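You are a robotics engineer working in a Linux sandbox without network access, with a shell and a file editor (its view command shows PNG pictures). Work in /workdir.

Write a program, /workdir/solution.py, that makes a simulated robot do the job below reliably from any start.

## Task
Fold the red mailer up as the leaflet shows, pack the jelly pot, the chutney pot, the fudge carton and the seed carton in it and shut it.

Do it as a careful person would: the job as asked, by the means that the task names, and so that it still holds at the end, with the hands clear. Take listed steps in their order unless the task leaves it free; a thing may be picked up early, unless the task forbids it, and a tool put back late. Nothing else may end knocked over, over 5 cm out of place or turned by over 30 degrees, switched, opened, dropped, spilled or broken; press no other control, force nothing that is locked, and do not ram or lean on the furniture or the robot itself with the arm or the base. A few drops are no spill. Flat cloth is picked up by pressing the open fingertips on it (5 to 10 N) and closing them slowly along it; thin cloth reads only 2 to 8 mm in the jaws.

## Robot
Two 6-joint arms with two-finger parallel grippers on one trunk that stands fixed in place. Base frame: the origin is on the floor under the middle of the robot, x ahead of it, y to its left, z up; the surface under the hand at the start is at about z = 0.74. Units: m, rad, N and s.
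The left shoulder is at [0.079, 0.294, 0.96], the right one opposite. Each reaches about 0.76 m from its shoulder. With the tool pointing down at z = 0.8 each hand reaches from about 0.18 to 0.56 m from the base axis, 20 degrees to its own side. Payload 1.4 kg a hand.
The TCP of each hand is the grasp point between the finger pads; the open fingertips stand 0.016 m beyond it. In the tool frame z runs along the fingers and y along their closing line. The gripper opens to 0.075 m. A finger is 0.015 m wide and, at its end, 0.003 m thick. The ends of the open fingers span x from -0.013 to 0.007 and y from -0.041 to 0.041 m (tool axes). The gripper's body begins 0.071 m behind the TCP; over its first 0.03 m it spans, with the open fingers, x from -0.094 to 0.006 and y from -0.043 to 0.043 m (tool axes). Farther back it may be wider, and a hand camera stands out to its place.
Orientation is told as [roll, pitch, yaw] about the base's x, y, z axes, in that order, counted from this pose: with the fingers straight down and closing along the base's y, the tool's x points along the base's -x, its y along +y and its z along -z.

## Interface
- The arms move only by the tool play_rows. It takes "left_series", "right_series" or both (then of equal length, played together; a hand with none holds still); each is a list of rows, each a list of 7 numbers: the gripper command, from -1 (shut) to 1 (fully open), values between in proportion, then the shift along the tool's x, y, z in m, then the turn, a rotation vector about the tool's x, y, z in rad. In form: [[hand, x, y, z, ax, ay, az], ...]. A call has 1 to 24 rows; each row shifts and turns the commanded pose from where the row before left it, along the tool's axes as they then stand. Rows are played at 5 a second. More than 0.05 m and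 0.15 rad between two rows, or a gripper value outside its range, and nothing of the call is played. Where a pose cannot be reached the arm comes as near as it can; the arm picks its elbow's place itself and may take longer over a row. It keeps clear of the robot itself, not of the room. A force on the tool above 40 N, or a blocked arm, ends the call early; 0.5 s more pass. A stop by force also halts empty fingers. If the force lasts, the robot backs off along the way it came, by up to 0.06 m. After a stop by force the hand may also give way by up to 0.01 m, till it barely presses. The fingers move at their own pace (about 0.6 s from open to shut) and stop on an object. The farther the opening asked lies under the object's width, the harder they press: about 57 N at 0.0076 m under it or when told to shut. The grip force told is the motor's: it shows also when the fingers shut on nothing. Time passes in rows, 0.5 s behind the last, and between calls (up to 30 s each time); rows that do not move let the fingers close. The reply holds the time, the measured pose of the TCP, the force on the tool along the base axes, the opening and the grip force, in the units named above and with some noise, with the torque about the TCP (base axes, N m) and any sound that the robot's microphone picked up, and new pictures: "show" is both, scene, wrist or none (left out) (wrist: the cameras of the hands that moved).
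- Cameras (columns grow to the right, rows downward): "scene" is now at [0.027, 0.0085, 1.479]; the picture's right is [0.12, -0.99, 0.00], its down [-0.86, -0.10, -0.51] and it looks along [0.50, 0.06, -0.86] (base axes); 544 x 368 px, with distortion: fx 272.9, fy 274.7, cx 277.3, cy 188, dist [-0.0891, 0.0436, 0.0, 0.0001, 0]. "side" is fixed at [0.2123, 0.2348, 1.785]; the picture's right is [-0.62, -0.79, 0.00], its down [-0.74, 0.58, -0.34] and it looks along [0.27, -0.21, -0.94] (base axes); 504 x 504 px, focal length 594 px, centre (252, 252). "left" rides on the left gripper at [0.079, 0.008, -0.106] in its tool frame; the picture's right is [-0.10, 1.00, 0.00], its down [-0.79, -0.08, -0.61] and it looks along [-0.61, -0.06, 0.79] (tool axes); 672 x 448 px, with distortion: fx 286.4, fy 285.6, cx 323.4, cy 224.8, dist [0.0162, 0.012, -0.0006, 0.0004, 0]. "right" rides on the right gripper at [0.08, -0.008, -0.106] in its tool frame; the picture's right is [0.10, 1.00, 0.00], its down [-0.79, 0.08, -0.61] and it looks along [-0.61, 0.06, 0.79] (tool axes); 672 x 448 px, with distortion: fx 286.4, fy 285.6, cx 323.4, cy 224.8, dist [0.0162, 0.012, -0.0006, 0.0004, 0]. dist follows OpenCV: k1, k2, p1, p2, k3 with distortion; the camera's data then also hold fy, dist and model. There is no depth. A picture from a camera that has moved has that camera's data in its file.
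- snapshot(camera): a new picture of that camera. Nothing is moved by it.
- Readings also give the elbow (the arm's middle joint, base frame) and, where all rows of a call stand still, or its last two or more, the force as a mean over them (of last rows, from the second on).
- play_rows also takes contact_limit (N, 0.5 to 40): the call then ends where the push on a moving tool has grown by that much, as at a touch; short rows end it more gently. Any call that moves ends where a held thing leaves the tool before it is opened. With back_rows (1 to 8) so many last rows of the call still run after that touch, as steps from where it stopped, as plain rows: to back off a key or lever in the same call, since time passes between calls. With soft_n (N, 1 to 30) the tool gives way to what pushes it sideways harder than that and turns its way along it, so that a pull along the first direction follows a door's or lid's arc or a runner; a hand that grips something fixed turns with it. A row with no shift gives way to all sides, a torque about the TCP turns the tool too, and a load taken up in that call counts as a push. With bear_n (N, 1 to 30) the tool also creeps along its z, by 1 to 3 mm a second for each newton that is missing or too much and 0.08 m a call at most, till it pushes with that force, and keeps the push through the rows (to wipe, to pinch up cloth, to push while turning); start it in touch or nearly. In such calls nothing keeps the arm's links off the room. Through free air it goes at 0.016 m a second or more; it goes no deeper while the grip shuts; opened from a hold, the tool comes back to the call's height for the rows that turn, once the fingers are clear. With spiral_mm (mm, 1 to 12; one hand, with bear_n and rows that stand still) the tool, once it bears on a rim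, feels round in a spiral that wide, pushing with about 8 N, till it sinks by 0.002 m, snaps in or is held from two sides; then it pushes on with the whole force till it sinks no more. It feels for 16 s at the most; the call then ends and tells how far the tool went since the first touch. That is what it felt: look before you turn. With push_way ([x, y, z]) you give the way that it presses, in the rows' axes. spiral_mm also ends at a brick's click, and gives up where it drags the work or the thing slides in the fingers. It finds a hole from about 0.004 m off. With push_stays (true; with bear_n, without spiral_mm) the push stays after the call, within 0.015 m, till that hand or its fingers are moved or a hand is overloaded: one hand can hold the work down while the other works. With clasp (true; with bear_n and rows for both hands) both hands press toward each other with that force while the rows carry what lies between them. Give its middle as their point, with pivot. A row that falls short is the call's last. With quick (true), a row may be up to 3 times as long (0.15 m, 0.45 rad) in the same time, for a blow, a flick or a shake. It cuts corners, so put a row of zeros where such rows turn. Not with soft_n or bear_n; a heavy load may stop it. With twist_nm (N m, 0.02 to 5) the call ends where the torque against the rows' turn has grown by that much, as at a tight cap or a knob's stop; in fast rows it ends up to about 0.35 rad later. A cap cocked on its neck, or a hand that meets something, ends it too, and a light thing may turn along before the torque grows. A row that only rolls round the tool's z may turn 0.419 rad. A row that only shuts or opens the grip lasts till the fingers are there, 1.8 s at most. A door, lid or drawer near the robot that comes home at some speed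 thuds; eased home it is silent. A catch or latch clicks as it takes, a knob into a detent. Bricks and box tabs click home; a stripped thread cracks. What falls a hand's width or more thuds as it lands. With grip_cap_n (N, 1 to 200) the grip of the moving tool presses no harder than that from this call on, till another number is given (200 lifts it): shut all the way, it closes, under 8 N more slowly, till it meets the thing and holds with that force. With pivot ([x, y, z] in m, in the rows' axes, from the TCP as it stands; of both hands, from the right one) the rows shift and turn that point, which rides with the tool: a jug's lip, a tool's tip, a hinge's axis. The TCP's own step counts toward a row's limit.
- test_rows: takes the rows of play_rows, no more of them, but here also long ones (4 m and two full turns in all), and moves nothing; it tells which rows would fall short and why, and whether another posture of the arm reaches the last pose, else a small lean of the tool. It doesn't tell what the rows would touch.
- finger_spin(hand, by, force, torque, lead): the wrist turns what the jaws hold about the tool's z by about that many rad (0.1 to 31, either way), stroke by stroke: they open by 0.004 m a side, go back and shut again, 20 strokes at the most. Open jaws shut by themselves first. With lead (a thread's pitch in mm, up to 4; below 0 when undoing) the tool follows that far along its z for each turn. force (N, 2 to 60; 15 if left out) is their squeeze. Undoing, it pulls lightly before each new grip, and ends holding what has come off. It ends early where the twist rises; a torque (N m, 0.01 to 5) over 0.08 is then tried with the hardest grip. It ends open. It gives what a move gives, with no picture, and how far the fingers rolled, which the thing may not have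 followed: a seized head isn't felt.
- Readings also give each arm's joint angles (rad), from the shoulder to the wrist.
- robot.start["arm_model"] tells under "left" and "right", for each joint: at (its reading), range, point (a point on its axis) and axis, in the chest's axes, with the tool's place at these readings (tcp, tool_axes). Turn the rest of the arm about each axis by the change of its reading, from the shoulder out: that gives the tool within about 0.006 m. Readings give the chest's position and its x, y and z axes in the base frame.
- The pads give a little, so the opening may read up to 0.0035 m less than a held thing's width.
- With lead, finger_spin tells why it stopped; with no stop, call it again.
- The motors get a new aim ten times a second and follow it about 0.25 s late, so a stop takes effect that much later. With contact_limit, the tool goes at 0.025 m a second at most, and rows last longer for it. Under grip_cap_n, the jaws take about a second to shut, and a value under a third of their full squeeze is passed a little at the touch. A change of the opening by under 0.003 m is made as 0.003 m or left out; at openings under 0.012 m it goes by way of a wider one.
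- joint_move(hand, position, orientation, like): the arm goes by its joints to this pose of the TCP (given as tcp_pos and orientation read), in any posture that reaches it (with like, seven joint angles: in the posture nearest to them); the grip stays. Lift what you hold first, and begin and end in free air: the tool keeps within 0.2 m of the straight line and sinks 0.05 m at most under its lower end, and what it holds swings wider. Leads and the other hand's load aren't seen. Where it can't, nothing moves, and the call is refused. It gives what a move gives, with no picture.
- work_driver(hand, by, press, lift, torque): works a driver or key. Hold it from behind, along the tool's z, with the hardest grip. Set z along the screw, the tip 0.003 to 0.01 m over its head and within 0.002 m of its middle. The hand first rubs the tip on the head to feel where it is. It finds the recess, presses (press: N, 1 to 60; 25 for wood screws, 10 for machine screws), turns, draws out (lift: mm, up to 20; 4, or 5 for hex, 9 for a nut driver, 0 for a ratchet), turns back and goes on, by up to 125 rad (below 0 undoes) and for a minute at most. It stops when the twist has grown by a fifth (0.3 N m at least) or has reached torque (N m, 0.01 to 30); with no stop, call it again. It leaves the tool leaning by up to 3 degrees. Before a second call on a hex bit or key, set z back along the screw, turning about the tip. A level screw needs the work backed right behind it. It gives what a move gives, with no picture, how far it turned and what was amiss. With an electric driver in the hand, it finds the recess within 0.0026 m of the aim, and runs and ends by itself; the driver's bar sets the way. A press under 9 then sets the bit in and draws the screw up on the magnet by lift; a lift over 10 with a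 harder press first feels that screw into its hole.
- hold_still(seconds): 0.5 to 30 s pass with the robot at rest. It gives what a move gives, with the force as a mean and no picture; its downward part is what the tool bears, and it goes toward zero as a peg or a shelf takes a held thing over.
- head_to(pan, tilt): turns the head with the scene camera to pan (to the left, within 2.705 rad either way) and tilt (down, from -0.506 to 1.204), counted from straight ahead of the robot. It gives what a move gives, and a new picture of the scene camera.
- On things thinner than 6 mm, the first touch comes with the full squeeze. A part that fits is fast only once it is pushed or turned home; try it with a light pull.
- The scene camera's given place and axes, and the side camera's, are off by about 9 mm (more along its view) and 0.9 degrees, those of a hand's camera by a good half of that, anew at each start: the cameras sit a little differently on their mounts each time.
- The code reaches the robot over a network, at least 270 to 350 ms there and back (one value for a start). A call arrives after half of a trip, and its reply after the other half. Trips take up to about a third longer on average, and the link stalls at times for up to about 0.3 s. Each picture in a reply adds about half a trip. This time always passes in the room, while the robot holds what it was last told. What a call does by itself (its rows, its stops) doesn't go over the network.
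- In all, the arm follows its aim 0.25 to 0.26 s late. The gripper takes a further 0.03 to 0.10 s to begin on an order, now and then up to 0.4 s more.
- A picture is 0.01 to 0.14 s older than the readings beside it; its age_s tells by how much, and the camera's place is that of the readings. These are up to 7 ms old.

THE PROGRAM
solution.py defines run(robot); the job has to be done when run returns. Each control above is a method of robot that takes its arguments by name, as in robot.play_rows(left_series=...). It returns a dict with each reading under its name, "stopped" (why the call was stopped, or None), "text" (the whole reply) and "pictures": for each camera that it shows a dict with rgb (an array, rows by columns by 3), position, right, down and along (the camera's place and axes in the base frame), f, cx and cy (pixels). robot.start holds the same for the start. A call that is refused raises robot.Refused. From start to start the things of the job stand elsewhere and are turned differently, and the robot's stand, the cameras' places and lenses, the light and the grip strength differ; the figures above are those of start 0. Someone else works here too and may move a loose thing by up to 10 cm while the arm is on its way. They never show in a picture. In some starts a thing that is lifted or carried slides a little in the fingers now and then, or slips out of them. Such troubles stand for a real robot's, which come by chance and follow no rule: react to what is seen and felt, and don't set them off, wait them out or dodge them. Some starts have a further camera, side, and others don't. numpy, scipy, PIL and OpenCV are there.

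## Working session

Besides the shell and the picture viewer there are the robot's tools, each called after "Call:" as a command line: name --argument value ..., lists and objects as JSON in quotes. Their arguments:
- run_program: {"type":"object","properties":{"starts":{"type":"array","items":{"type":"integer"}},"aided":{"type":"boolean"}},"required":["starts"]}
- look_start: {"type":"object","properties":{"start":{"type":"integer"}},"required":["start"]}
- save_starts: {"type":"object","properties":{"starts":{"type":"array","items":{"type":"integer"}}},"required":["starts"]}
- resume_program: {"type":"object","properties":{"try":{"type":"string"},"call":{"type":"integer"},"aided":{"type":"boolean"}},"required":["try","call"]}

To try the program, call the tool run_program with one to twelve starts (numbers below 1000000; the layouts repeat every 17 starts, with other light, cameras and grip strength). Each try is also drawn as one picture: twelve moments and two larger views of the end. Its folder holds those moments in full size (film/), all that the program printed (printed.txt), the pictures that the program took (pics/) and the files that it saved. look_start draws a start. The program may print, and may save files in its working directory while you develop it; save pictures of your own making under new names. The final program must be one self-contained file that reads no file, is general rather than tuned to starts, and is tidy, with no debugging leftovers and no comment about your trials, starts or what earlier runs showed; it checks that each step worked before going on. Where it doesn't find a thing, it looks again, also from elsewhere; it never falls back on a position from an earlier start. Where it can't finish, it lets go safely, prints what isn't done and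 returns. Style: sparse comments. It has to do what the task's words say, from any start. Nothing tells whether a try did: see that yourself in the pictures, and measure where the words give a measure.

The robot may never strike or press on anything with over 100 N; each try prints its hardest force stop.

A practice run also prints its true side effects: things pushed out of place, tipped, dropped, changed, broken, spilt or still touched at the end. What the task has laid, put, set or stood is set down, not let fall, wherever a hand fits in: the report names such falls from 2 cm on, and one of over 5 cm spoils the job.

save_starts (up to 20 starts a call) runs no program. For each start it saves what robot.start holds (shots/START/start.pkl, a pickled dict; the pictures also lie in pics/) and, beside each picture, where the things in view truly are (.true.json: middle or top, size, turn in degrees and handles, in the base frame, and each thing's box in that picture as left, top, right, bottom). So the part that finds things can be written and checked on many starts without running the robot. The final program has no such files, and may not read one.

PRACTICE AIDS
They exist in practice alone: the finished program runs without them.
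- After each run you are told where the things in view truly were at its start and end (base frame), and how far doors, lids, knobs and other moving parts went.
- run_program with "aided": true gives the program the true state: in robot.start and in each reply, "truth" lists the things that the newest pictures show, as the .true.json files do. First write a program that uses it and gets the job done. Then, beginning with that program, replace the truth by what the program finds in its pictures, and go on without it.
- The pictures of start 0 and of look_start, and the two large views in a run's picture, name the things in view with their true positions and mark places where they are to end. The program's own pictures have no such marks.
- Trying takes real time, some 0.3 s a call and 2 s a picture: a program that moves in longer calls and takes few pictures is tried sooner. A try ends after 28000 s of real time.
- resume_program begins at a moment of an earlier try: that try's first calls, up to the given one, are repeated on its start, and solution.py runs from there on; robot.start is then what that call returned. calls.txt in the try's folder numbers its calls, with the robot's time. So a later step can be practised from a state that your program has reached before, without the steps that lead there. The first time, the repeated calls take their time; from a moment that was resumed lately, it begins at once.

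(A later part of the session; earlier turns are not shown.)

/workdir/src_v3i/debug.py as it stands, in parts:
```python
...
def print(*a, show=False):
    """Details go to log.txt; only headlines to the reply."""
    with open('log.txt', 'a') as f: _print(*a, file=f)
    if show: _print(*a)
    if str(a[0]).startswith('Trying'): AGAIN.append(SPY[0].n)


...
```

```bash
cd /workdir && cat src/job.py src/pack.py src/goods.py
```

```text
OTHER = {'left': 'right', 'right': 'left'}
# The fingertips' x, y toward the hand's side and height; where the fingers come from (0: that side, 90: the robot),
# their tilt, and where the camera points.
ASIDE = (.24, .54, .22, 150, 12, 150)
SURVEY = ((.33, .17, .19, 0, 0, 90), (.42, .2, .17, 20, 15, 0), (.4, .2, .1, 0, 40, 0), (.42, -.02, .11, 10, 45, 0),
          (.38, 0, .1, 20, 15, 10), (.36, .15, .12, 45, 30, 45), (.43, -.03, .12, 70, 35, 70), (.41, .03, .1, 90, 28, 90),
          (.38, .13, .11, 90, 25, 90), (.37, .16, .09, 0, 45, 90), (.44, .14, .1, 10, 25, 60), (.27, .2, .1, 10, 10, 10))


def leaning(out, tilt):
    """The direction of fingers that come from the side `out`, tilted from the vertical."""
    return -out * sd(tilt) - UP * cd(tilt)


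def stance(hand, x, y, z, source, tilt, camera):
    out, camera = [vec(-sd(a), SIDE[hand] * cd(a), 0) for a in (source, camera)]
    return tool(vec(x, SIDE[hand] * y, TABLE + z), leaning(out, tilt), camera)


class Job:
    def __init__(self, robot):
        self.robot, self.arms = robot, Arms(robot)
        self.box, self.table, self.goods, self.packed, self.holds = None, None, {}, {}, {}
        self.known = {'base': 0.}

    def view(self, camera):
        return View(camera, self.robot.snapshot(camera=camera)['pictures'][camera], self.arms)

    def wait(self, seconds):
        self.arms.note(self.robot.hold_still(seconds=seconds))

    def pose(self, tip, along, camera, at=TIP):
        """A hand pose given in the mailer's frame."""
        m = self.box
        return tool(m.world(tip), m.R @ np.asarray(along, float), m.R @ np.asarray(camera, float), at)

    def space(self, hand, gap=None, without=(), load=()):
        a, other = self.arms, OTHER[hand]
        things = {name: good_solid(name, *place) for name, place in self.goods.items()}
        things.update(panel_solids(self.box) if self.box else {})
        solids = [TOP, TRUNK, *NEIGHBOURS] + [solid for name, solid in things.items() if name not in without]
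        solids += [leaflet_solid(self.table.foot)] if self.table else []
        solids += arm_solids(other, a.joints(other), a.opening(other)) if other not in without else []
        return Space(hand, a.opening(hand) if gap is None else gap, solids, load)

    def travel(self, hand, pose, **known):
        """Takes the hand to a pose round all that stands in the way. Its fingers close first, or open last."""
        self.let_go(hand)
        a, carrying = self.arms, 'load' in known
        gap = min(a.gap[hand], pose[2]) if len(pose) > 2 else a.gap[hand]
        corners = self.space(hand, None if carrying else gap, **known).route(a.joints(hand), ik(hand, *pose[:2])[0])
        if corners is None:
            raise Mishap(f'the {hand} hand finds no free way')
        way = [(*p, gap) for p in [a.aim[hand]] * int(gap < a.gap[hand] - .02) + a.swing(hand, *corners)]
        a.move(hand, *way, *[pose] * (3 if len(pose) > 2 and pose[2] > gap + .003 else 1), carrying=carrying)

    def let_go(self, hand, by=.065):
        """Takes a hand off the part of the mailer that it holds, if any."""
        a, part = self.arms, self.holds.pop(hand, None)
        p, R = a.pose(hand)
        if part == 'base':
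            a.move(hand, a.raised(hand, .004), a.raised(hand, by), step=.02)
        elif part:
            a.move(hand, (p, R), *[(p, R, .032)] * 2)
            a.move(hand, (p - R[:, 2] * by, R), step=.02, grip_cap_n=200)

    def withdraw(self):
        """Takes the hands back the way they came, a holding hand last, and aside."""
        a = self.arms
        for hand in sorted(SIDE, key=self.holds.__contains__):
            with suppress(Mishap):
                if hand in self.holds:
                    self.let_go(hand)
                else:
                    a.move(hand, a.raised(hand, .004), *a.trail[hand][::-1], step=.02)
                a.move(hand, *[a.raised(hand, .01)] * 2, grip_cap_n=200)
                a.align(hand)
        with suppress(Mishap):
            self.aside()

    def until(self, done, act, failure, *guesses, tries=3):
        """Repeats a step till it is seen to be done. Guesses: the hinge angles that it should leave, or else might."""
        for left in range(tries, -1, -1):
            try:
                if done():
                    return
                if left:
                    act()
                    if guesses:
                        self.look(*guesses)
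            except Mishap as mishap:
                print(f'Trying again: {mishap}')
                print('   at', ' '.join(f'{f.name}:{f.lineno}' for f in __import__('traceback').extract_tb(mishap.__traceback__)[1:]))  #D
                self.withdraw()
                self.look(*guesses, {})
        raise Trouble(failure)

    def views(self):
        near = [hand for hand in SIDE if np.linalg.norm(self.arms.point(hand) - self.box.o) < .4]
        return [self.view(camera) for camera in ['scene'] + near]

    def look(self, *guesses):
        """Follows the mailer in new pictures. A half raised lid may tip it backward."""
        m = Mailer(self.box.o, self.box.yaw, {**self.box.ang, **self.known})
        guesses = [{name: a for name, a in g.items() if name not in self.known} for g in guesses or [{}]]
        if not self.holds:
            guesses += [{**g, 'base': 32} for g in guesses if 20 < g.get('back', m.ang['back']) < 42]
        self.box = track(m, self.views(), guesses, self.known)

    def approach(self, hand, pose):
        """Travels to pose(), which goes by the mailer, and makes sure that the mailer has not been moved meanwhile."""
        for _ in range(3):
            before = self.box
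            self.travel(hand, pose())
            self.look()
            if np.linalg.norm(self.box.o - before.o) < .012:
                return
            self.aside(hand)
            self.look()
            if np.linalg.norm(self.box.o - before.o) < .008:
                return self.travel(hand, pose())
        raise Mishap('the mailer does not stay in its place')

    def look_at_blank(self):
        views = self.views()
        for guess in (self.box, find_blank(views[0]) or self.box):
            m = fit(guess, views[:1], dict(x=.04, y=.04, yaw=15), (30, 16, 8, 4))
            m = fit(m, views, dict(x=.01, y=.01, yaw=3))
            print('blank', m.share)  #D
            if m.share > .4:
                self.box = m
                return
        self.aside()
        view = self.overview()
        self.box = fit(self.box, [view], dict(x=.02, y=.02, yaw=4))

    def aside(self, *hands):
        left = list(hands or SIDE)
        for hand in left * 3:
            if hand in left:
                try:
                    self.travel(hand, stance(hand, *ASIDE))
                    left.remove(hand)
                except Mishap:
                    print('no way aside', hand)  #D
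                    with suppress(Mishap):
                        self.arms.move(hand, self.arms.raised(hand, .04), step=.015)
        if left:
            raise Mishap(f'the {left[0]} hand cannot get out of the way')

    def overview(self):
        """Finds the flat blank and the table with the head's camera."""
        for pan, tilt in ((0, 1.), (.3, 1.1), (-.3, .85)):
            self.robot.head_to(pan=pan, tilt=tilt)
            view = self.view('scene')
            blank = find_blank(view)
            if blank:
                self.box, self.table = blank, Table(view)
                return view
        raise Trouble('the flat mailer is not to be seen')

    def calibrate(self):
        """Finds the errors of arms and cameras from many views of the flat blank."""
        self.aside()
        for _ in range(3):
            views, before = [self.overview()], self.box
            for hand in SIDE:
                for place in SURVEY:
                    pose = (*stance(hand, *place), OPEN)
                    if self.space(hand, OPEN).room(pose) > .005:
                        self.travel(hand, pose)
                        views.append(self.view(hand))
                self.aside(hand)
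            views.append(self.overview())
            if np.linalg.norm(self.box.o - before.o) > .012 or abs(wrap(self.box.yaw - before.yaw, 180)) > 5:
                continue
            tips = {hand: fingertips([v for v in views if v.name == hand]) for hand in SIDE}
            tips = {hand: px for hand, px in tips.items() if px is not None}
            self.box = fit(self.box, views, dict(x=.03, y=.03, yaw=4), (48, 32, 20, 12, 6, 3), tips)
            for hand in SIDE:
                self.arms.anew(hand)
            if self.box.share > .45:
                self.table = Table(views[-1])
                return
        raise Trouble('the cameras do not agree on where the mailer is')


class Packing(Walls):
    def check_tray(self, hand, name):
        """Counts a good as packed if the hand's camera shows one more label in the tray."""
        slot, view, cell = SLOTS_IN_TRAY[name][0][-1], self.view(hand), .002
        grid = np.stack(np.broadcast_arrays(np.arange(-.09, .09, cell)[:, None], np.arange(-.056, .056, cell), CARD + GOODS[name][0][2]), -1)
        px = view.project(self.box.world(grid))
        pale = (redness(view.sample(px)) < RED) & view.sees(px)
        spots = grid[cv2.erode(pale.astype(np.uint8), np.ones((8, 8)), borderValue=0) > 0][:, :2]
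        for other in self.packed.values():
            spots = spots[(np.linalg.norm(spots - other, axis=1) > .036) | (np.linalg.norm(spots - slot, axis=1) < .01)]
        if len(spots) > 8:
            nearest = spots[np.linalg.norm(spots - slot, axis=1).argmin()]
            self.packed[name] = spots[np.linalg.norm(spots - nearest, axis=1) < .025].mean(0)
        print(name, 'packed', len(spots), self.packed.get(name), self.box.local(self.robot.true(self.robot.T[name]['centre'])) if name in self.robot.T else '')  #D

    def pack(self, name):
        spots, tilts = SLOTS_IN_TRAY[name]
        slot = spots[-1]
        hand = 'left' if slot[0] < 0 else 'right'

        def place():
            self.look()
            return [self.box.world((*spot, CARD)) for spot in spots], self.box.yaw + 90

        if not self.find_goods(name) or (np.abs(self.box.local(self.goods[name][0])[:2]) < (.1, .056)).all():
            self.travel(hand, (*gripping(name, self.box.world((slot[0], -.01, CARD)), self.box.yaw + 90, 28, .11), .05))
        elif ways := self.grips(name, tilts):
            hand = ways[0][0]
            self.carry(name, ways[0], place, .085)
        else:
            return self.park(name)
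        self.check_tray(hand, name)
        self.aside(hand)

    def pack_all(self):
        self.aside()
        self.look()
        self.face_robot(.011)
        for name in SLOTS_IN_TRAY:
            self.until(lambda: name in self.packed, lambda: self.pack(name), f'the {name} is not packed', tries=6)


GRASP = vec(-.002, 0, .008)
# The free spot of the tray where each good is let down, the place to which it is slid, and the fingers' tilts that allow it.
SLOTS_IN_TRAY = {'jelly pot': ([(-.03, .02), (-.046, .029)], (35, 38)), 'chutney pot': ([(-.003, -.018), (-.046, -.017)], (22, 27)),
                 'fudge carton': ([(.028, .002), (0, .002)], (28, 33, 38)), 'seed carton': ([(.053, .002)], (28, 33, 38))}


def gripping(name, at, heading, tilt, up=0.):
    """The hand at a good that stands on `at`, its fingers pointing toward heading and its camera back."""
    ahead = vec(cd(heading), sd(heading), 0)
    return tool(at + UP * (.004 + .45 * GOODS[name][0][2] + up), leaning(-ahead, tilt), -ahead, GRASP)


def bearing(hand, at):
    return np.degrees(np.arctan2(at[1] - .3 * SIDE[hand], at[0] - .06))


class Handling(Job):
    def find_goods(self, *wanted):
        """Looks for the goods that are not packed yet, from further places while a wanted one is missing. True if none is."""
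        names, self.goods = [name for name in GOODS if name not in self.packed], {}
        looks = [('scene', None)] + [(hand, (x, y, .18, 90, tilt, 90)) for x, y, tilt in ((.36, .42, 5), (.5, .25, 15), (.3, .2, 0)) for hand in SIDE]
        for camera, place in looks:
            if place:
                self.travel(camera, (*stance(camera, *place), OPEN))
            find_goods(self.view(camera), self.table, names, self.goods)
            if place:
                self.aside(camera)
            if all(name in self.goods for name in wanted or names):
                return True
        return False

    def grips(self, name, tilts, crosswise=False):
        """The ways to grip a good, best first: hand, heading, tilt and the width between the jaws."""
        (at, yaw), (length, width, _), out = self.goods[name], GOODS[name][0], []
        hand = 'left' if at[1] > 0 else 'right'
        radial = bearing(hand, at)
        if 'pot' in name:
            ways = [(radial + turn, width) for turn in range(-105, 106, 15)]
        else:
            ways = [(yaw + turn, length if turn % 180 else width) for turn in range(0, 360, 90 if crosswise else 180)]
        for heading, size in ways:
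            space = self.space(hand, min(OPEN, size + .028), without=(name,))
            for tilt in tilts:
                room = space.room(*[gripping(name, at, heading, tilt, up) for up in (.012, .04, .07)])
                if room > .003:
                    out.append((min(room, .012) - 4e-5 * (abs(wrap(heading - radial, 180)) + abs(tilt - 20)) - .3 * (size - width), hand, heading, tilt, size))
        return [way[1:] for way in sorted(out, reverse=True)]

    def take(self, name, hand, heading, tilt, size):
        """Grips a good and lifts it. Returns its width in the jaws, where it stood and the hand's heading there."""
        a, (at, yaw), gap = self.arms, self.goods[name], min(OPEN, size + .028)

        def over(up, gap=gap):
            return (*gripping(name, at, heading, tilt, up), gap)

        self.travel(hand, over(.06))
        for within in (.017, .008):
            miss, now, turned = match_good(self.view(hand), name, at, self.goods)
            turn = wrap(turned - yaw, 90)
            print(name, 'miss', miss, now - at, turn, heading, tilt)  #D
            if miss > .5 or abs(turn) > 12 or np.abs(now - at).max() > within:
                raise Mishap(f'the {name} is no longer where it was')
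            at, yaw, heading = now, turned, heading + turn
            a.move(hand, over(.036))
            a.settle(hand)
        a.move(hand, *map(over, (.02, .011, .005, .001, 0)))
        a.trail[hand] = [over(.06)]
        say(self, f'at good {(a.pose(hand)[0] - over(0)[0]) * 1e3}', [hand])  #D
        if a.pose(hand)[0][2] > over(.008)[0][2]:
            raise Mishap(f'a finger stands on the {name}')
        a.move(hand, *[over(0, 0)] * 3, grip_cap_n=14)
        a.trail[hand] = [over(.06)]
        say(self, 'gripped', [hand])  #D
        size = min(GOODS[name][0], key=lambda side: abs(side - a.opening(hand)) - .004 * (side == size))
        if abs(a.opening(hand) - size) > .006:
            raise Mishap(f'the {name} is not in the fingers')
        a.move(hand, *[over(.03, 0)] * 2, step=.015, carrying=True)
        del self.goods[name]
        return size, at, heading

    def set_down(self, name, hand, tilt, size, spots, heading, high):
        """Carries the held good to that high over the first spot, lowers it, slides it to the next spot, if any, and lets go."""
        a, (length, width, height) = self.arms, GOODS[name][0]
        p, R = gripping(name, np.zeros(3), 0, tilt)
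        load = [(vec(x * (length + width - size), y * size, z * height) / 2 - p) @ R for x in (-1, 0, 1) for y in (-1, 0, 1) for z in (0, 2)]

        def over(at, *ups):
            return [gripping(name, at, heading, tilt, up) for up in ups]

        self.travel(hand, *over(spots[0], high), load=load)
        a.settle(hand, carrying=True)
        a.move(hand, *over(spots[0], high, .022, .013, .007, .002, -.002, -.002), step=.015, carrying=True)
        early = a.pose(hand)[0][2] - over(spots[0], 0)[0][0][2]
        say(self, f'down {early * 1e3:.0f}', [hand])  #D
        if early > .022:
            raise Mishap(f'the {name} does not go down')
        for at in spots[1:]:
            a.move(hand, *over(spots[0], early + .005), *over(at, early + .005, early + .005, early - .002, early - .002), step=.008, carrying=True)
            say(self, 'slid', [hand])  #D
        if a.opening(hand) < size - .012:
            raise Mishap(f'the {name} has slipped out')
        above = (*a.raised(hand, max(high + .005, .05)), size + .009)
        a.trail[hand] = [above]
        a.move(hand, a.pose(hand), *[(*a.pose(hand), size + .009)] * 3)
        a.move(hand, above, step=.025, grip_cap_n=200)

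    def carry(self, name, way, place, high):
        """Takes a good to place(), some spots and a heading. If that fails, it is put back."""
        a, (hand, _, tilt, _) = self.arms, way
        size, at, heading = self.take(name, *way)
        try:
            self.set_down(name, hand, tilt, size, *place(), high)
        except Mishap:
            if a.gap[hand] == 0 and a.opening(hand) > size - .012:
                a.move(hand, a.raised(hand, .004), *a.trail[hand][:1], step=.02)
                self.set_down(name, hand, tilt, size, [at], heading, .03)
            raise

    def in_the_way(self, at, margin=0.):
        return (at[0] < .66 and abs(at[1]) < .42 + margin) or np.linalg.norm(at - self.box.o) < .33 + margin

    def parking(self, name, hand, tilt, size):
        """A free place at the side, and the hand's heading there."""
        start, width, out = self.goods[name][0], GOODS[name][0][1], []
        space, others = self.space(hand, size + .009, without=(name,)), [at for n, (at, _) in self.goods.items() if n != name]
        for x in np.arange(.3, .56, .025):
            for y in np.arange(.45, .58, .025):
                at = vec(x, y * SIDE[hand], TABLE)
                free, passing = [min([.11] + [np.linalg.norm(way - other, axis=1).min() for other in others])
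                                 for way in (at[None], np.linspace(at, start, 9)[:-2])]
                if self.table.holds(at, .055) and not self.in_the_way(at, .025) and free > .085:
                    cost = np.linalg.norm(at - (.4, .46 * SIDE[hand], TABLE)) + .2 * np.linalg.norm(at - start) - 2 * free - passing
                    out += [(cost + 1e-3 * abs(turn), at, bearing(hand, at) + turn) for turn in (0, -25, 25)]

        def fits(at, heading, tilt):
            return space.room(*[gripping(name, at, heading, tilt, up) for up in (.012, .05)]) > .006

        for handy in (True, False):
            for _, at, heading in sorted(out, key=lambda o: o[0]):
                for turn in (0,) if size == width else (-90, 90):
                    if fits(at, heading + turn, tilt) and (not handy or fits(at, heading, SLOTS_IN_TRAY[name][1][0])):
                        return [at], heading + turn
        return None

    def park(self, *names):
        """Moves one of these goods to the side, where it is easy to take again."""
        for name in names:
            for tilts in ((10, 20, 30, 40, 0, -30), (44, -40), (48, -50)):
                for way in self.grips(name, tilts, crosswise=True):
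                    place = self.parking(name, way[0], *way[2:])
                    if place:
                        self.carry(name, way, lambda: place, .03)
                        self.aside(way[0])
                        return
        raise Trouble(f'the {names[0]} cannot be gripped where it is')

    def make_room(self):
        def crowding():
            return sorted((name for name, (at, _) in self.goods.items() if self.in_the_way(at)), key=lambda n: -abs(self.goods[n][0][1]))

        def clear():
            self.look_at_blank()
            if not self.find_goods():
                raise Mishap('not to be seen: ' + ', '.join(name for name in GOODS if name not in self.goods))
            return not crowding()

        self.until(clear, lambda: self.park(*crowding()), 'the goods cannot be moved out of the way', tries=10)
```

```bash
cd /workdir && cp solution.py final_092.py && rm -rf src_v3j && cp -r src src_v3j
```

```text
(no output)
```

Call:
run_program --starts '[300,301,302,303,304,305,306,307,308,309]'

```text
start 300: the program ran to its end; ended at 1455 s after 776 calls; force stops 0; side effects: none; picture: runs/092_start300/film.png
truly, at the start (base frame, m): red mailer middle [0.336, 0.114, 0.741], turned -88.0 degrees; jelly pot middle [0.248, 0.305, 0.756], turned -34.0 degrees; red mailer inside top [0.34, 0.114, 0.743], turned -88.0 degrees; chutney pot middle [0.571, 0.255, 0.756], turned -123.0 degrees; fudge carton middle [0.343, -0.198, 0.75], turned 40.0 degrees; seed carton middle [0.302, -0.301, 0.749], turned -172.0 degrees; red mailer right front ear middle [0.254, -0.015, 0.741], turned to -0.0 degrees (shut 90.0, open 0.0); red mailer left outer wall middle [0.331, 0.247, 0.741], turned to -0.0 degrees (shut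 90.0, open 0.0); red mailer right wall top middle [0.342, -0.05, 0.741], turned to 0.0 degrees (shut 90.0, open 0.0); red mailer right inner wall middle [0.344, -0.082, 0.741], turned to 0.0 degrees (shut 90.0, open 0.0); red mailer right outer wall middle [0.341, -0.018, 0.741], turned to -0.0 degrees (shut 90.0, open 0.0); red mailer left back ear middle [0.418, 0.244, 0.741], turned to 0.0 degrees (shut 90.0, open 0.0); red mailer left wall top middle [0.33, 0.279, 0.741], turned to 0.0 degrees (shut 90.0, open 0.0); red mailer back wall middle [0.424, 0.118, 0.741], turned to -0.0 degrees (shut 90.0, open 0.0); red mailer left front ear middle [0.244, 0.237, 0.741], turned to -0.0 degrees (shut 90.0, open 0.0); red mailer left inner wall middle [0.328, 0.311, 0.741], turned to 0.0 degrees (shut 90.0, open 0.0)
truly, at the end (base frame, m): red mailer middle [0.417, 0.001, 0.741], turned -88.0 degrees; jelly pot middle [0.441, 0.049, 0.759], turned -72.0 degrees; chutney pot middle [0.395, 0.05, 0.759], turned -115.0 degrees; fudge carton middle [0.416, -0.002, 0.753], turned 1.0 degrees; seed carton middle [0.415, -0.054, 0.752], turned -178.0 degrees
truly, parts that move: red mailer right front ear turns from 90 (shut) to 0 (open) degrees: -0 at the start, -27.7 to 167.2 on the way, 89.5 at the end; red mailer left outer wall turns from 90 (shut) to 0 (open) degrees: -0 at the start, -0 to 90.4 on the way, 89.5 at the end; red mailer right wall top turns from 90 (shut) to 0 (open) degrees: 0 at the start, 0 to 99.1 on the way, 92.9 at the end; red mailer right inner wall turns from 90 (shut) to 0 (open) degrees: 0 at the start, 0 to 107.2 on the way, 86.3 at the end; red mailer right outer wall turns from 90 (shut) to 0 (open) degrees: -0 at the start, -0 to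 90.4 on the way, 89.5 at the end; red mailer left back ear turns from 90 (shut) to 0 (open) degrees: 0 at the start, -8.5 to 152.4 on the way, 89.5 at the end; red mailer left wall top turns from 90 (shut) to 0 (open) degrees: 0 at the start, 0 to 99.2 on the way, 92 at the end; red mailer back wall turns from 90 (shut) to 0 (open) degrees: -0 at the start, -0 to 140 on the way, 91 at the end
The mailer is folded, packed and shut.

start 301: the program ran to its end; ended at 1326 s after 729 calls; force stops 0; side effects: none; picture: runs/092_start301/film.png
truly, at the start (base frame, m): red mailer middle [0.317, 0.119, 0.741], turned -105.0 degrees; jelly pot middle [0.342, 0.572, 0.756], turned 47.0 degrees; red mailer inside top [0.321, 0.118, 0.743], turned -105.0 degrees; chutney pot middle [0.319, 0.477, 0.756], turned -28.0 degrees; fudge carton middle [0.293, -0.172, 0.75], turned -124.0 degrees; seed carton middle [0.414, -0.138, 0.749], turned -97.0 degrees; red mailer right outer wall middle [0.282, -0.009, 0.741], turned to -0.0 degrees (shut 90.0, open 0.0); red mailer right wall top middle [0.273, -0.04, 0.741], turned to 0.0 degrees (shut 90.0, open 0.0); red mailer right front ear middle [0.2, 0.02, 0.741], turned to -0.0 degrees (shut 90.0, open 0.0); red mailer right inner wall middle [0.265, -0.071, 0.741], turned to 0.0 degrees (shut 90.0, open 0.0); red mailer left front ear middle [0.267, 0.263, 0.741], turned to -0.0 degrees (shut 90.0, open 0.0); red mailer right back ear middle [0.367, -0.026, 0.741], turned to 0.0 degrees (shut 90.0, open 0.0); red mailer left inner wall middle [0.369, 0.308, 0.741], turned to 0.0 degrees (shut 90.0, open 0.0); red mailer left wall top middle [0.361, 0.278, 0.741], turned to 0.0 degrees (shut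 90.0, open 0.0); red mailer left outer wall middle [0.352, 0.247, 0.741], turned to -0.0 degrees (shut 90.0, open 0.0); red mailer front wall middle [0.232, 0.142, 0.741], turned to 0.0 degrees (shut 90.0, open 0.0)
truly, at the end (base frame, m): red mailer middle [0.4, -0.008, 0.741], turned -87.0 degrees; jelly pot middle [0.431, 0.039, 0.759], turned 7.0 degrees; red mailer inside top [0.404, -0.008, 0.743], turned -87.0 degrees; chutney pot middle [0.388, 0.044, 0.759], turned -73.0 degrees; fudge carton middle [0.402, -0.01, 0.753], turned -176.0 degrees; seed carton middle [0.401, -0.061, 0.752], turned -178.0 degrees; dolly peg middle [0.231, -0.916, 0.748], turned -92.0 degrees
truly, parts that move: red mailer right outer wall turns from 90 (shut) to 0 (open) degrees: -0 at the start, -0 to 90.4 on the way, 89.5 at the end; red mailer right wall top turns from 90 (shut) to 0 (open) degrees: 0 at the start, 0 to 99.2 on the way, 92.3 at the end; red mailer right front ear turns from 90 (shut) to 0 (open) degrees: -0 at the start, -27.9 to 169.3 on the way, 89.5 at the end; red mailer right inner wall turns from 90 (shut) to 0 (open) degrees: 0 at the start, 0 to 107.7 on the way, 87 at the end; red mailer left front ear turns from 90 (shut) to 0 (open) degrees: -0 at the start, -27.9 to 166.5 on the way, 89.5 at the end; red mailer right back ear turns from 90 (shut) to 0 (open) degrees: 0 at the start, -9.2 to 151.4 on the way, 89.5 at the end; red mailer left inner wall turns from 90 (shut) to 0 (open) degrees: 0 at the start, 0 to 109 on the way, 87.2 at the end; red mailer left wall top turns from 90 (shut) to 0 (open) degrees: 0 at the start, 0 to 98.7 on the way, 92.1 at the end
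The mailer is folded, packed and shut.

start 302: the program ran to its end; ended at 1409 s after 755 calls; force stops 0; side effects: none; picture: runs/092_start302/film.png
truly, at the start (base frame, m): red mailer middle [0.439, -0.123, 0.741], turned -133.0 degrees; jelly pot middle [0.378, 0.131, 0.756], turned 4.0 degrees; red mailer inside top [0.442, -0.126, 0.743], turned -133.0 degrees; chutney pot middle [0.608, 0.267, 0.756], turned -154.0 degrees; fudge carton middle [0.437, -0.521, 0.75], turned -129.0 degrees; seed carton middle [0.508, -0.425, 0.749], turned 116.0 degrees; red mailer right wall top middle [0.327, -0.245, 0.741], turned to 0.0 degrees (shut 90.0, open 0.0); red mailer right outer wall middle [0.349, -0.221, 0.741], turned to -0.0 degrees (shut 90.0, open 0.0); red mailer right inner wall middle [0.306, -0.268, 0.741], turned to 0.0 degrees (shut 90.0, open 0.0); red mailer right front ear middle [0.29, -0.157, 0.741], turned to -0.0 degrees (shut 90.0, open 0.0); red mailer right back ear middle [0.417, -0.275, 0.741], turned to 0.0 degrees (shut 90.0, open 0.0); red mailer front wall middle [0.375, -0.064, 0.741], turned to 0.0 degrees (shut 90.0, open 0.0); red mailer back wall middle [0.504, -0.183, 0.741], turned to -0.0 degrees (shut 90.0, open 0.0); red mailer right lid wing middle [0.491, -0.326, 0.741], turned to 0.0 degrees (shut 90.0, open 0.0); red mailer lid middle [0.567, -0.242, 0.741], turned to -0.0 degrees (shut 90.0, open 0.0); red mailer left outer wall middle [0.529, -0.026, 0.741], turned to -0.0 degrees (shut 90.0, open 0.0)
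truly, at the end (base frame, m): red mailer middle [0.408, 0.002, 0.741], turned -85.0 degrees; jelly pot middle [0.429, 0.051, 0.759], turned 40.0 degrees; red mailer inside top [0.412, 0.002, 0.743], turned -85.0 degrees; chutney pot middle [0.385, 0.048, 0.759], turned -126.0 degrees; fudge carton middle [0.413, -0.002, 0.753], turned 5.0 degrees; seed carton middle [0.412, -0.052, 0.752], turned -175.0 degrees
truly, parts that move: red mailer right wall top turns from 90 (shut) to 0 (open) degrees: 0 at the start, -0.1 to 99.1 on the way, 93.1 at the end; red mailer right outer wall turns from 90 (shut) to 0 (open) degrees: -0 at the start, -0 to 90.4 on the way, 89.5 at the end; red mailer right inner wall turns from 90 (shut) to 0 (open) degrees: 0 at the start, 0 to 103.3 on the way, 86.2 at the end; red mailer right front ear turns from 90 (shut) to 0 (open) degrees: -0 at the start, -21.5 to 168.7 on the way, 89.5 at the end; red mailer right back ear turns from 90 (shut) to 0 (open) degrees: 0 at the start, -6.8 to 148.5 on the way, 89.5 at the end; red mailer front wall turns from 90 (shut) to 0 (open) degrees: 0 at the start, 0 to 144 on the way, 89.2 at the end; red mailer back wall turns from 90 (shut) to 0 (open) degrees: -0 at the start, -0 to 139.3 on the way, 91.2 at the end; red mailer right lid wing turns from 90 (shut) to 0 (open) degrees: 0 at the start, 0 to 168.2 on the way, 93.2 at the end
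Trying again: the chutney pot is no longer where it was
The mailer is folded, packed and shut.

start 303: the program ran to its end; ended at 1360 s after 750 calls; force stops 0; side effects: none; picture: runs/092_start303/film.png
truly, at the start (base frame, m): red mailer middle [0.342, 0.012, 0.741], turned -85.0 degrees; jelly pot middle [0.488, 0.517, 0.756], turned -53.0 degrees; red mailer inside top [0.346, 0.012, 0.743], turned -85.0 degrees; chutney pot middle [0.26, 0.367, 0.756], turned 62.0 degrees; fudge carton middle [0.232, -0.222, 0.75], turned 9.0 degrees; seed carton middle [0.521, -0.237, 0.749], turned 57.0 degrees; red mailer front wall middle [0.254, 0.004, 0.741], turned to 0.0 degrees (shut 90.0, open 0.0); red mailer right front ear middle [0.266, -0.121, 0.741], turned to -0.0 degrees (shut 90.0, open 0.0); red mailer right outer wall middle [0.353, -0.12, 0.741], turned to -0.0 degrees (shut 90.0, open 0.0); red mailer right wall top middle [0.356, -0.153, 0.741], turned to 0.0 degrees (shut 90.0, open 0.0); red mailer right inner wall middle [0.359, -0.184, 0.741], turned to 0.0 degrees (shut 90.0, open 0.0); red mailer back wall middle [0.43, 0.019, 0.741], turned to -0.0 degrees (shut 90.0, open 0.0); red mailer right back ear middle [0.439, -0.106, 0.741], turned to 0.0 degrees (shut 90.0, open 0.0); red mailer left front ear middle [0.244, 0.13, 0.741], turned to -0.0 degrees (shut 90.0, open 0.0); red mailer left inner wall middle [0.325, 0.208, 0.741], turned to 0.0 degrees (shut 90.0, open 0.0); red mailer left wall top middle [0.327, 0.176, 0.741], turned to 0.0 degrees (shut 90.0, open 0.0)
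truly, at the end (base frame, m): red mailer middle [0.423, 0.011, 0.741], turned -85.0 degrees; jelly pot middle [0.45, 0.057, 0.759], turned -76.0 degrees; red mailer inside top [0.427, 0.012, 0.743], turned -85.0 degrees; fudge carton middle [0.423, 0.012, 0.753], turned 5.0 degrees; seed carton middle [0.429, -0.039, 0.752], turned 5.0 degrees; dolly peg middle [0.281, -0.916, 0.748], turned -92.0 degrees
truly, parts that move: red mailer front wall turns from 90 (shut) to 0 (open) degrees: 0 at the start, 0 to 146 on the way, 89.4 at the end; red mailer right front ear turns from 90 (shut) to 0 (open) degrees: -0 at the start, -27.1 to 168.2 on the way, 89.5 at the end; red mailer right outer wall turns from 90 (shut) to 0 (open) degrees: -0 at the start, -0 to 90 on the way, 89.5 at the end; red mailer right wall top turns from 90 (shut) to 0 (open) degrees: 0 at the start, 0 to 98.2 on the way, 92.9 at the end; red mailer right inner wall turns from 90 (shut) to 0 (open) degrees: 0 at the start, 0 to 108.5 on the way, 86.3 at the end; red mailer back wall turns from 90 (shut) to 0 (open) degrees: -0 at the start, -0 to 138.9 on the way, 90.9 at the end; red mailer right back ear turns from 90 (shut) to 0 (open) degrees: 0 at the start, -6.6 to 151.3 on the way, 89.5 at the end; red mailer left front ear turns from 90 (shut) to 0 (open) degrees: -0 at the start, -27.1 to 166.7 on the way, 89.5 at the end
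The mailer is folded, packed and shut.

start 304: the program ran to its end; ended at 1356 s after 749 calls; force stops 0; side effects: none; picture: runs/092_start304/film.png
truly, at the start (base frame, m): red mailer middle [0.394, -0.038, 0.741], turned -124.0 degrees; jelly pot middle [0.569, 0.276, 0.756], turned -89.0 degrees; red mailer inside top [0.398, -0.041, 0.743], turned -124.0 degrees; chutney pot middle [0.314, 0.293, 0.756], turned -172.0 degrees; fudge carton middle [0.368, -0.449, 0.75], turned 143.0 degrees; seed carton middle [0.373, -0.29, 0.749], turned -180.0 degrees; red mailer front wall middle [0.322, 0.011, 0.741], turned to 0.0 degrees (shut 90.0, open 0.0); red mailer left front ear middle [0.393, 0.115, 0.741], turned to -0.0 degrees (shut 90.0, open 0.0); red mailer right wall top middle [0.302, -0.175, 0.741], turned to 0.0 degrees (shut 90.0, open 0.0); red mailer right inner wall middle [0.284, -0.201, 0.741], turned to 0.0 degrees (shut 90.0, open 0.0); red mailer right outer wall middle [0.32, -0.148, 0.741], turned to -0.0 degrees (shut 90.0, open 0.0); red mailer left outer wall middle [0.469, 0.071, 0.741], turned to -0.0 degrees (shut 90.0, open 0.0); red mailer right front ear middle [0.252, -0.094, 0.741], turned to -0.0 degrees (shut 90.0, open 0.0); red mailer right back ear middle [0.395, -0.191, 0.741], turned to 0.0 degrees (shut 90.0, open 0.0); red mailer left wall top middle [0.487, 0.098, 0.741], turned to 0.0 degrees (shut 90.0, open 0.0); red mailer left inner wall middle [0.505, 0.124, 0.741], turned to 0.0 degrees (shut 90.0, open 0.0)
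truly, at the end (base frame, m): red mailer middle [0.414, 0.009, 0.741], turned -85.0 degrees; jelly pot middle [0.442, 0.057, 0.759], turned -80.0 degrees; red mailer inside top [0.418, 0.009, 0.743], turned -85.0 degrees; chutney pot middle [0.395, 0.064, 0.759], turned -164.0 degrees; fudge carton middle [0.418, 0.009, 0.753], turned -175.0 degrees; seed carton middle [0.421, -0.044, 0.752], turned -176.0 degrees
truly, parts that move: red mailer front wall turns from 90 (shut) to 0 (open) degrees: 0 at the start, 0 to 147 on the way, 89.4 at the end; red mailer left front ear turns from 90 (shut) to 0 (open) degrees: -0 at the start, -28.1 to 167.3 on the way, 89.5 at the end; red mailer right wall top turns from 90 (shut) to 0 (open) degrees: 0 at the start, 0 to 99.2 on the way, 93 at the end; red mailer right inner wall turns from 90 (shut) to 0 (open) degrees: 0 at the start, 0 to 108.4 on the way, 86.2 at the end; red mailer right outer wall turns from 90 (shut) to 0 (open) degrees: -0 at the start, -0.1 to 90.4 on the way, 89.5 at the end; red mailer left outer wall turns from 90 (shut) to 0 (open) degrees: -0 at the start, -0 to 90.4 on the way, 89.5 at the end; red mailer right front ear turns from 90 (shut) to 0 (open) degrees: -0 at the start, -28.1 to 167.8 on the way, 89.5 at the end; red mailer right back ear turns from 90 (shut) to 0 (open) degrees: 0 at the start, -6.8 to 152 on the way, 89.5 at the end
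The mailer is folded, packed and shut.

start 305: the program ran to its end; ended at 1368 s after 743 calls; force stops 0; side effects: none; picture: runs/092_start305/film.png
truly, at the start (base frame, m): red mailer middle [0.3, -0.002, 0.741], turned -103.0 degrees; jelly pot middle [0.243, 0.371, 0.756], turned -172.0 degrees; red mailer inside top [0.304, -0.003, 0.743], turned -103.0 degrees; chutney pot middle [0.375, 0.451, 0.756], turned -66.0 degrees; fudge carton middle [0.273, -0.36, 0.75], turned 88.0 degrees; seed carton middle [0.381, -0.274, 0.749], turned 69.0 degrees; red mailer left wall top middle [0.336, 0.159, 0.741], turned to 0.0 degrees (shut 90.0, open 0.0); red mailer left inner wall middle [0.343, 0.19, 0.741], turned to 0.0 degrees (shut 90.0, open 0.0); red mailer right outer wall middle [0.271, -0.131, 0.741], turned to -0.0 degrees (shut 90.0, open 0.0); red mailer left outer wall middle [0.329, 0.127, 0.741], turned to -0.0 degrees (shut 90.0, open 0.0); red mailer right back ear middle [0.357, -0.144, 0.741], turned to 0.0 degrees (shut 90.0, open 0.0); red mailer right wall top middle [0.263, -0.163, 0.741], turned to 0.0 degrees (shut 90.0, open 0.0); red mailer right inner wall middle [0.256, -0.194, 0.741], turned to 0.0 degrees (shut 90.0, open 0.0); red mailer left back ear middle [0.412, 0.102, 0.741], turned to 0.0 degrees (shut 90.0, open 0.0); red mailer left front ear middle [0.243, 0.14, 0.741], turned to -0.0 degrees (shut 90.0, open 0.0); red mailer right front ear middle [0.187, -0.106, 0.741], turned to -0.0 degrees (shut 90.0, open 0.0)
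truly, at the end (base frame, m): red mailer middle [0.408, -0.003, 0.741], turned -86.0 degrees; red mailer inside top [0.412, -0.002, 0.743], turned -86.0 degrees; chutney pot middle [0.391, 0.049, 0.759], turned -87.0 degrees; fudge carton middle [0.417, -0.003, 0.753], turned -177.0 degrees; dolly peg middle [0.281, -0.916, 0.748], turned -92.0 degrees
truly, parts that move: red mailer left wall top turns from 90 (shut) to 0 (open) degrees: 0 at the start, 0 to 99.2 on the way, 92.3 at the end; red mailer left inner wall turns from 90 (shut) to 0 (open) degrees: 0 at the start, 0 to 109.6 on the way, 87 at the end; red mailer right outer wall turns from 90 (shut) to 0 (open) degrees: -0 at the start, -0 to 90.4 on the way, 89.5 at the end; red mailer left outer wall turns from 90 (shut) to 0 (open) degrees: -0 at the start, -0 to 90.4 on the way, 89.5 at the end; red mailer right back ear turns from 90 (shut) to 0 (open) degrees: 0 at the start, -6.8 to 151.6 on the way, 89.5 at the end; red mailer right wall top turns from 90 (shut) to 0 (open) degrees: 0 at the start, 0 to 99.1 on the way, 93.2 at the end; red mailer right inner wall turns from 90 (shut) to 0 (open) degrees: 0 at the start, 0 to 108.4 on the way, 86.1 at the end; red mailer left back ear turns from 90 (shut) to 0 (open) degrees: 0 at the start, -6.8 to 149.5 on the way, 89.5 at the end
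Trying again: the jelly pot is no longer where it was
The mailer is folded, packed and shut.

start 306: the program ran to its end; ended at 1442 s after 783 calls; force stops 0; side effects: none; picture: runs/092_start306/film.png
truly, at the start (base frame, m): red mailer middle [0.458, 0.014, 0.741], turned 86.0 degrees; jelly pot middle [0.567, 0.356, 0.756], turned -75.0 degrees; red mailer inside top [0.454, 0.014, 0.743], turned 86.0 degrees; chutney pot middle [0.376, 0.307, 0.756], turned 141.0 degrees; fudge carton middle [0.553, -0.221, 0.75], turned -166.0 degrees; seed carton middle [0.343, -0.291, 0.749], turned -130.0 degrees; red mailer left lid wing middle [0.274, -0.086, 0.741], turned to 0.0 degrees (shut 90.0, open 0.0); red mailer left back ear middle [0.361, -0.105, 0.741], turned to 0.0 degrees (shut 90.0, open 0.0); red mailer left wall top middle [0.445, -0.151, 0.741], turned to 0.0 degrees (shut 90.0, open 0.0); red mailer left outer wall middle [0.447, -0.118, 0.741], turned to -0.0 degrees (shut 90.0, open 0.0); red mailer left inner wall middle [0.442, -0.182, 0.741], turned to 0.0 degrees (shut 90.0, open 0.0); red mailer lid middle [0.284, 0.027, 0.741], turned to -0.0 degrees (shut 90.0, open 0.0); red mailer back wall middle [0.37, 0.02, 0.741], turned to -0.0 degrees (shut 90.0, open 0.0); red mailer tuck flap middle [0.201, 0.033, 0.741], turned to -0.0 degrees (shut 90.0, open 0.0); red mailer left front ear middle [0.534, -0.119, 0.741], turned to -0.0 degrees (shut 90.0, open 0.0); red mailer right lid wing middle [0.291, 0.14, 0.741], turned to 0.0 degrees (shut 90.0, open 0.0)
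truly, at the end (base frame, m): red mailer middle [0.398, -0.005, 0.741], turned -89.0 degrees; jelly pot middle [0.429, 0.051, 0.759], turned -92.0 degrees; red mailer inside top [0.402, -0.005, 0.743], turned -89.0 degrees; chutney pot middle [0.385, 0.044, 0.759], turned 144.0 degrees; fudge carton middle [0.396, -0.007, 0.753], turned -179.0 degrees; seed carton middle [0.399, -0.059, 0.752], turned -179.0 degrees
truly, parts that move: red mailer left lid wing turns from 90 (shut) to 0 (open) degrees: 0 at the start, 0 to 165.2 on the way, 96.7 at the end; red mailer left back ear turns from 90 (shut) to 0 (open) degrees: 0 at the start, -6.3 to 152.2 on the way, 89.5 at the end; red mailer left wall top turns from 90 (shut) to 0 (open) degrees: 0 at the start, 0 to 99.1 on the way, 92 at the end; red mailer left outer wall turns from 90 (shut) to 0 (open) degrees: -0 at the start, -0 to 90.4 on the way, 89.5 at the end; red mailer left inner wall turns from 90 (shut) to 0 (open) degrees: 0 at the start, 0 to 106.2 on the way, 87.3 at the end; red mailer lid turns from 90 (shut) to 0 (open) degrees: -0 at the start, -35.7 to 91.1 on the way, 91.1 at the end; red mailer back wall turns from 90 (shut) to 0 (open) degrees: -0 at the start, -0.1 to 138.7 on the way, 91.2 at the end; red mailer tuck flap turns from 90 (shut) to 0 (open) degrees: -0 at the start, -2.6 to 124.9 on the way, 88.5 at the end
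The mailer is folded, packed and shut.

start 307: the program ran to its end; ended at 1435 s after 766 calls; force stops 0; side effects: none; picture: runs/092_start307/film.png
truly, at the start (base frame, m): red mailer middle [0.372, 0.095, 0.741], turned -82.0 degrees; jelly pot middle [0.335, 0.402, 0.756], turned 21.0 degrees; red mailer inside top [0.375, 0.096, 0.743], turned -82.0 degrees; chutney pot middle [0.583, 0.347, 0.756], turned 109.0 degrees; fudge carton middle [0.352, -0.206, 0.75], turned -67.0 degrees; seed carton middle [0.467, -0.273, 0.749], turned -97.0 degrees; red mailer left wall top middle [0.348, 0.258, 0.741], turned to 0.0 degrees (shut 90.0, open 0.0); red mailer right front ear middle [0.304, -0.042, 0.741], turned to -0.0 degrees (shut 90.0, open 0.0); red mailer left inner wall middle [0.343, 0.29, 0.741], turned to 0.0 degrees (shut 90.0, open 0.0); red mailer left outer wall middle [0.352, 0.226, 0.741], turned to -0.0 degrees (shut 90.0, open 0.0); red mailer left back ear middle [0.439, 0.232, 0.741], turned to 0.0 degrees (shut 90.0, open 0.0); red mailer left front ear middle [0.267, 0.207, 0.741], turned to -0.0 degrees (shut 90.0, open 0.0); red mailer right outer wall middle [0.391, -0.036, 0.741], turned to -0.0 degrees (shut 90.0, open 0.0); red mailer right wall top middle [0.395, -0.068, 0.741], turned to 0.0 degrees (shut 90.0, open 0.0); red mailer front wall middle [0.285, 0.082, 0.741], turned to 0.0 degrees (shut 90.0, open 0.0); red mailer right inner wall middle [0.4, -0.099, 0.741], turned to 0.0 degrees (shut 90.0, open 0.0)
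truly, at the end (base frame, m): red mailer middle [0.401, 0.0, 0.741], turned -84.0 degrees; jelly pot middle [0.426, 0.052, 0.759], turned 9.0 degrees; chutney pot middle [0.376, 0.05, 0.759], turned 116.0 degrees; fudge carton middle [0.409, 0.0, 0.753], turned 6.0 degrees; seed carton middle [0.405, -0.053, 0.752], turned -174.0 degrees
truly, parts that move: red mailer left wall top turns from 90 (shut) to 0 (open) degrees: 0 at the start, 0 to 98.7 on the way, 91.9 at the end; red mailer right front ear turns from 90 (shut) to 0 (open) degrees: -0 at the start, -27.9 to 165.6 on the way, 89.5 at the end; red mailer left inner wall turns from 90 (shut) to 0 (open) degrees: 0 at the start, 0 to 109.2 on the way, 87.4 at the end; red mailer left outer wall turns from 90 (shut) to 0 (open) degrees: -0 at the start, -0 to 90.4 on the way, 89.5 at the end; red mailer left back ear turns from 90 (shut) to 0 (open) degrees: 0 at the start, -6.9 to 151 on the way, 89.5 at the end; red mailer left front ear turns from 90 (shut) to 0 (open) degrees: -0 at the start, -27.9 to 167.6 on the way, 89.5 at the end; red mailer right outer wall turns from 90 (shut) to 0 (open) degrees: -0 at the start, -0 to 90.2 on the way, 89.5 at the end; red mailer right wall top turns from 90 (shut) to 0 (open) degrees: 0 at the start, 0 to 98.9 on the way, 92.9 at the end
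The mailer is folded, packed and shut.

start 308: the program ran to its end; ended at 1418 s after 763 calls; force stops 0; side effects: none; picture: runs/092_start308/film.png
truly, at the start (base frame, m): red mailer middle [0.421, 0.091, 0.741], turned -121.0 degrees; jelly pot middle [0.417, 0.463, 0.756], turned -19.0 degrees; red mailer inside top [0.424, 0.089, 0.743], turned -121.0 degrees; chutney pot middle [0.453, 0.342, 0.756], turned 159.0 degrees; fudge carton middle [0.355, -0.297, 0.75], turned 103.0 degrees; seed carton middle [0.461, -0.35, 0.749], turned 33.0 degrees; red mailer front wall middle [0.345, 0.136, 0.741], turned to 0.0 degrees (shut 90.0, open 0.0); red mailer right inner wall middle [0.319, -0.077, 0.741], turned to 0.0 degrees (shut 90.0, open 0.0); red mailer right wall top middle [0.335, -0.05, 0.741], turned to 0.0 degrees (shut 90.0, open 0.0); red mailer right front ear middle [0.281, 0.028, 0.741], turned to -0.0 degrees (shut 90.0, open 0.0); red mailer right outer wall middle [0.352, -0.023, 0.741], turned to -0.0 degrees (shut 90.0, open 0.0); red mailer left front ear middle [0.411, 0.244, 0.741], turned to -0.0 degrees (shut 90.0, open 0.0); red mailer right back ear middle [0.43, -0.062, 0.741], turned to 0.0 degrees (shut 90.0, open 0.0); red mailer left outer wall middle [0.489, 0.204, 0.741], turned to -0.0 degrees (shut 90.0, open 0.0); red mailer left wall top middle [0.506, 0.232, 0.741], turned to 0.0 degrees (shut 90.0, open 0.0); red mailer back wall middle [0.496, 0.045, 0.741], turned to -0.0 degrees (shut 90.0, open 0.0)
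truly, at the end (base frame, m): red mailer middle [0.405, 0.001, 0.741], turned -86.0 degrees; jelly pot middle [0.435, 0.047, 0.759], turned -40.0 degrees; red mailer inside top [0.409, 0.001, 0.743], turned -86.0 degrees; chutney pot middle [0.39, 0.054, 0.759], turned 156.0 degrees; fudge carton middle [0.411, 0.001, 0.753], turned -176.0 degrees; seed carton middle [0.409, -0.05, 0.752], turned 3.0 degrees
truly, parts that move: red mailer front wall turns from 90 (shut) to 0 (open) degrees: 0 at the start, 0 to 146.7 on the way, 89.2 at the end; red mailer right inner wall turns from 90 (shut) to 0 (open) degrees: 0 at the start, 0 to 109 on the way, 86.1 at the end; red mailer right wall top turns from 90 (shut) to 0 (open) degrees: 0 at the start, 0 to 99 on the way, 93.2 at the end; red mailer right front ear turns from 90 (shut) to 0 (open) degrees: -0 at the start, -27.9 to 169.2 on the way, 89.5 at the end; red mailer right outer wall turns from 90 (shut) to 0 (open) degrees: -0 at the start, -0 to 90.3 on the way, 89.5 at the end; red mailer left front ear turns from 90 (shut) to 0 (open) degrees: -0 at the start, -27.9 to 167.4 on the way, 89.5 at the end; red mailer right back ear turns from 90 (shut) to 0 (open) degrees: 0 at the start, -8.4 to 150.9 on the way, 89.5 at the end; red mailer left outer wall turns from 90 (shut) to 0 (open) degrees: -0 at the start, -0 to 90.4 on the way, 89.5 at the end
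Trying again: the chutney pot is no longer where it was
The mailer is folded, packed and shut.

start 309: the program ran to its end; ended at 1411 s after 760 calls; force stops 0; side effects: none; picture: runs/092_start309/film.png
truly, at the start (base frame, m): red mailer middle [0.35, -0.067, 0.741], turned 8.0 degrees; jelly pot middle [0.228, 0.238, 0.756], turned -139.0 degrees; red mailer inside top [0.35, -0.063, 0.743], turned 8.0 degrees; chutney pot middle [0.332, 0.264, 0.756], turned 80.0 degrees; fudge carton middle [0.351, -0.333, 0.75], turned -131.0 degrees; seed carton middle [0.438, -0.341, 0.749], turned -140.0 degrees; red mailer front wall middle [0.363, -0.154, 0.741], turned to 0.0 degrees (shut 90.0, open 0.0); red mailer left front ear middle [0.238, -0.17, 0.741], turned to -0.0 degrees (shut 90.0, open 0.0); red mailer left lid wing middle [0.213, 0.091, 0.741], turned to 0.0 degrees (shut 90.0, open 0.0); red mailer lid middle [0.325, 0.106, 0.741], turned to -0.0 degrees (shut 90.0, open 0.0); red mailer left back ear middle [0.213, 0.001, 0.741], turned to 0.0 degrees (shut 90.0, open 0.0); red mailer back wall middle [0.338, 0.02, 0.741], turned to -0.0 degrees (shut 90.0, open 0.0); red mailer left outer wall middle [0.219, -0.086, 0.741], turned to -0.0 degrees (shut 90.0, open 0.0); red mailer tuck flap middle [0.314, 0.188, 0.741], turned to -0.0 degrees (shut 90.0, open 0.0); red mailer left wall top middle [0.187, -0.09, 0.741], turned to -0.0 degrees (shut 90.0, open 0.0); red mailer right front ear middle [0.487, -0.135, 0.741], turned to -0.0 degrees (shut 90.0, open 0.0)
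truly, at the end (base frame, m): red mailer middle [0.404, 0.002, 0.741], turned -90.0 degrees; jelly pot middle [0.439, 0.046, 0.759], turned 169.0 degrees; red mailer inside top [0.408, 0.002, 0.743], turned -90.0 degrees; fudge carton middle [0.414, 0.004, 0.753], turned 178.0 degrees; seed carton middle [0.403, -0.051, 0.752], turned 178.0 degrees
truly, parts that move: red mailer front wall turns from 90 (shut) to 0 (open) degrees: 0 at the start, 0 to 146.8 on the way, 89.3 at the end; red mailer left front ear turns from 90 (shut) to 0 (open) degrees: -0 at the start, -27.9 to 167 on the way, 89.5 at the end; red mailer left lid wing turns from 90 (shut) to 0 (open) degrees: 0 at the start, 0 to 166.3 on the way, 96.5 at the end; red mailer lid turns from 90 (shut) to 0 (open) degrees: -0 at the start, -38.7 to 91.3 on the way, 91.3 at the end; red mailer left back ear turns from 90 (shut) to 0 (open) degrees: 0 at the start, -7.3 to 150.7 on the way, 89.5 at the end; red mailer back wall turns from 90 (shut) to 0 (open) degrees: -0 at the start, -0.1 to 139.5 on the way, 91 at the end; red mailer left outer wall turns from 90 (shut) to 0 (open) degrees: -0 at the start, -0 to 90.4 on the way, 89.5 at the end; red mailer tuck flap turns from 90 (shut) to 0 (open) degrees: -0 at the start, -2.3 to 126.4 on the way, 88.3 at the end
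Trying again: the fudge carton is no longer where it was
The mailer is folded, packed and shut.
```

```bash
cd /workdir; ls runs/092_start300 runs/092_start300/film; python3 -c "
from PIL import Image
print(Image.open('runs/092_start300/film.png').size)"; cat runs/092_start300/printed.txt
```

```text
runs/092_start300:
calls.txt
film
film.png
pics
printed.txt
solution.py

runs/092_start300/film:
00_0s.png
01_178s.png
02_386s.png
03_693s.png
04_843s.png
05_952s.png
06_1060s.png
07_1120s.png
08_1207s.png
09_1304s.png
10_1359s.png
11_1455s.png
(1280, 1000)
The mailer is folded, packed and shut.
```

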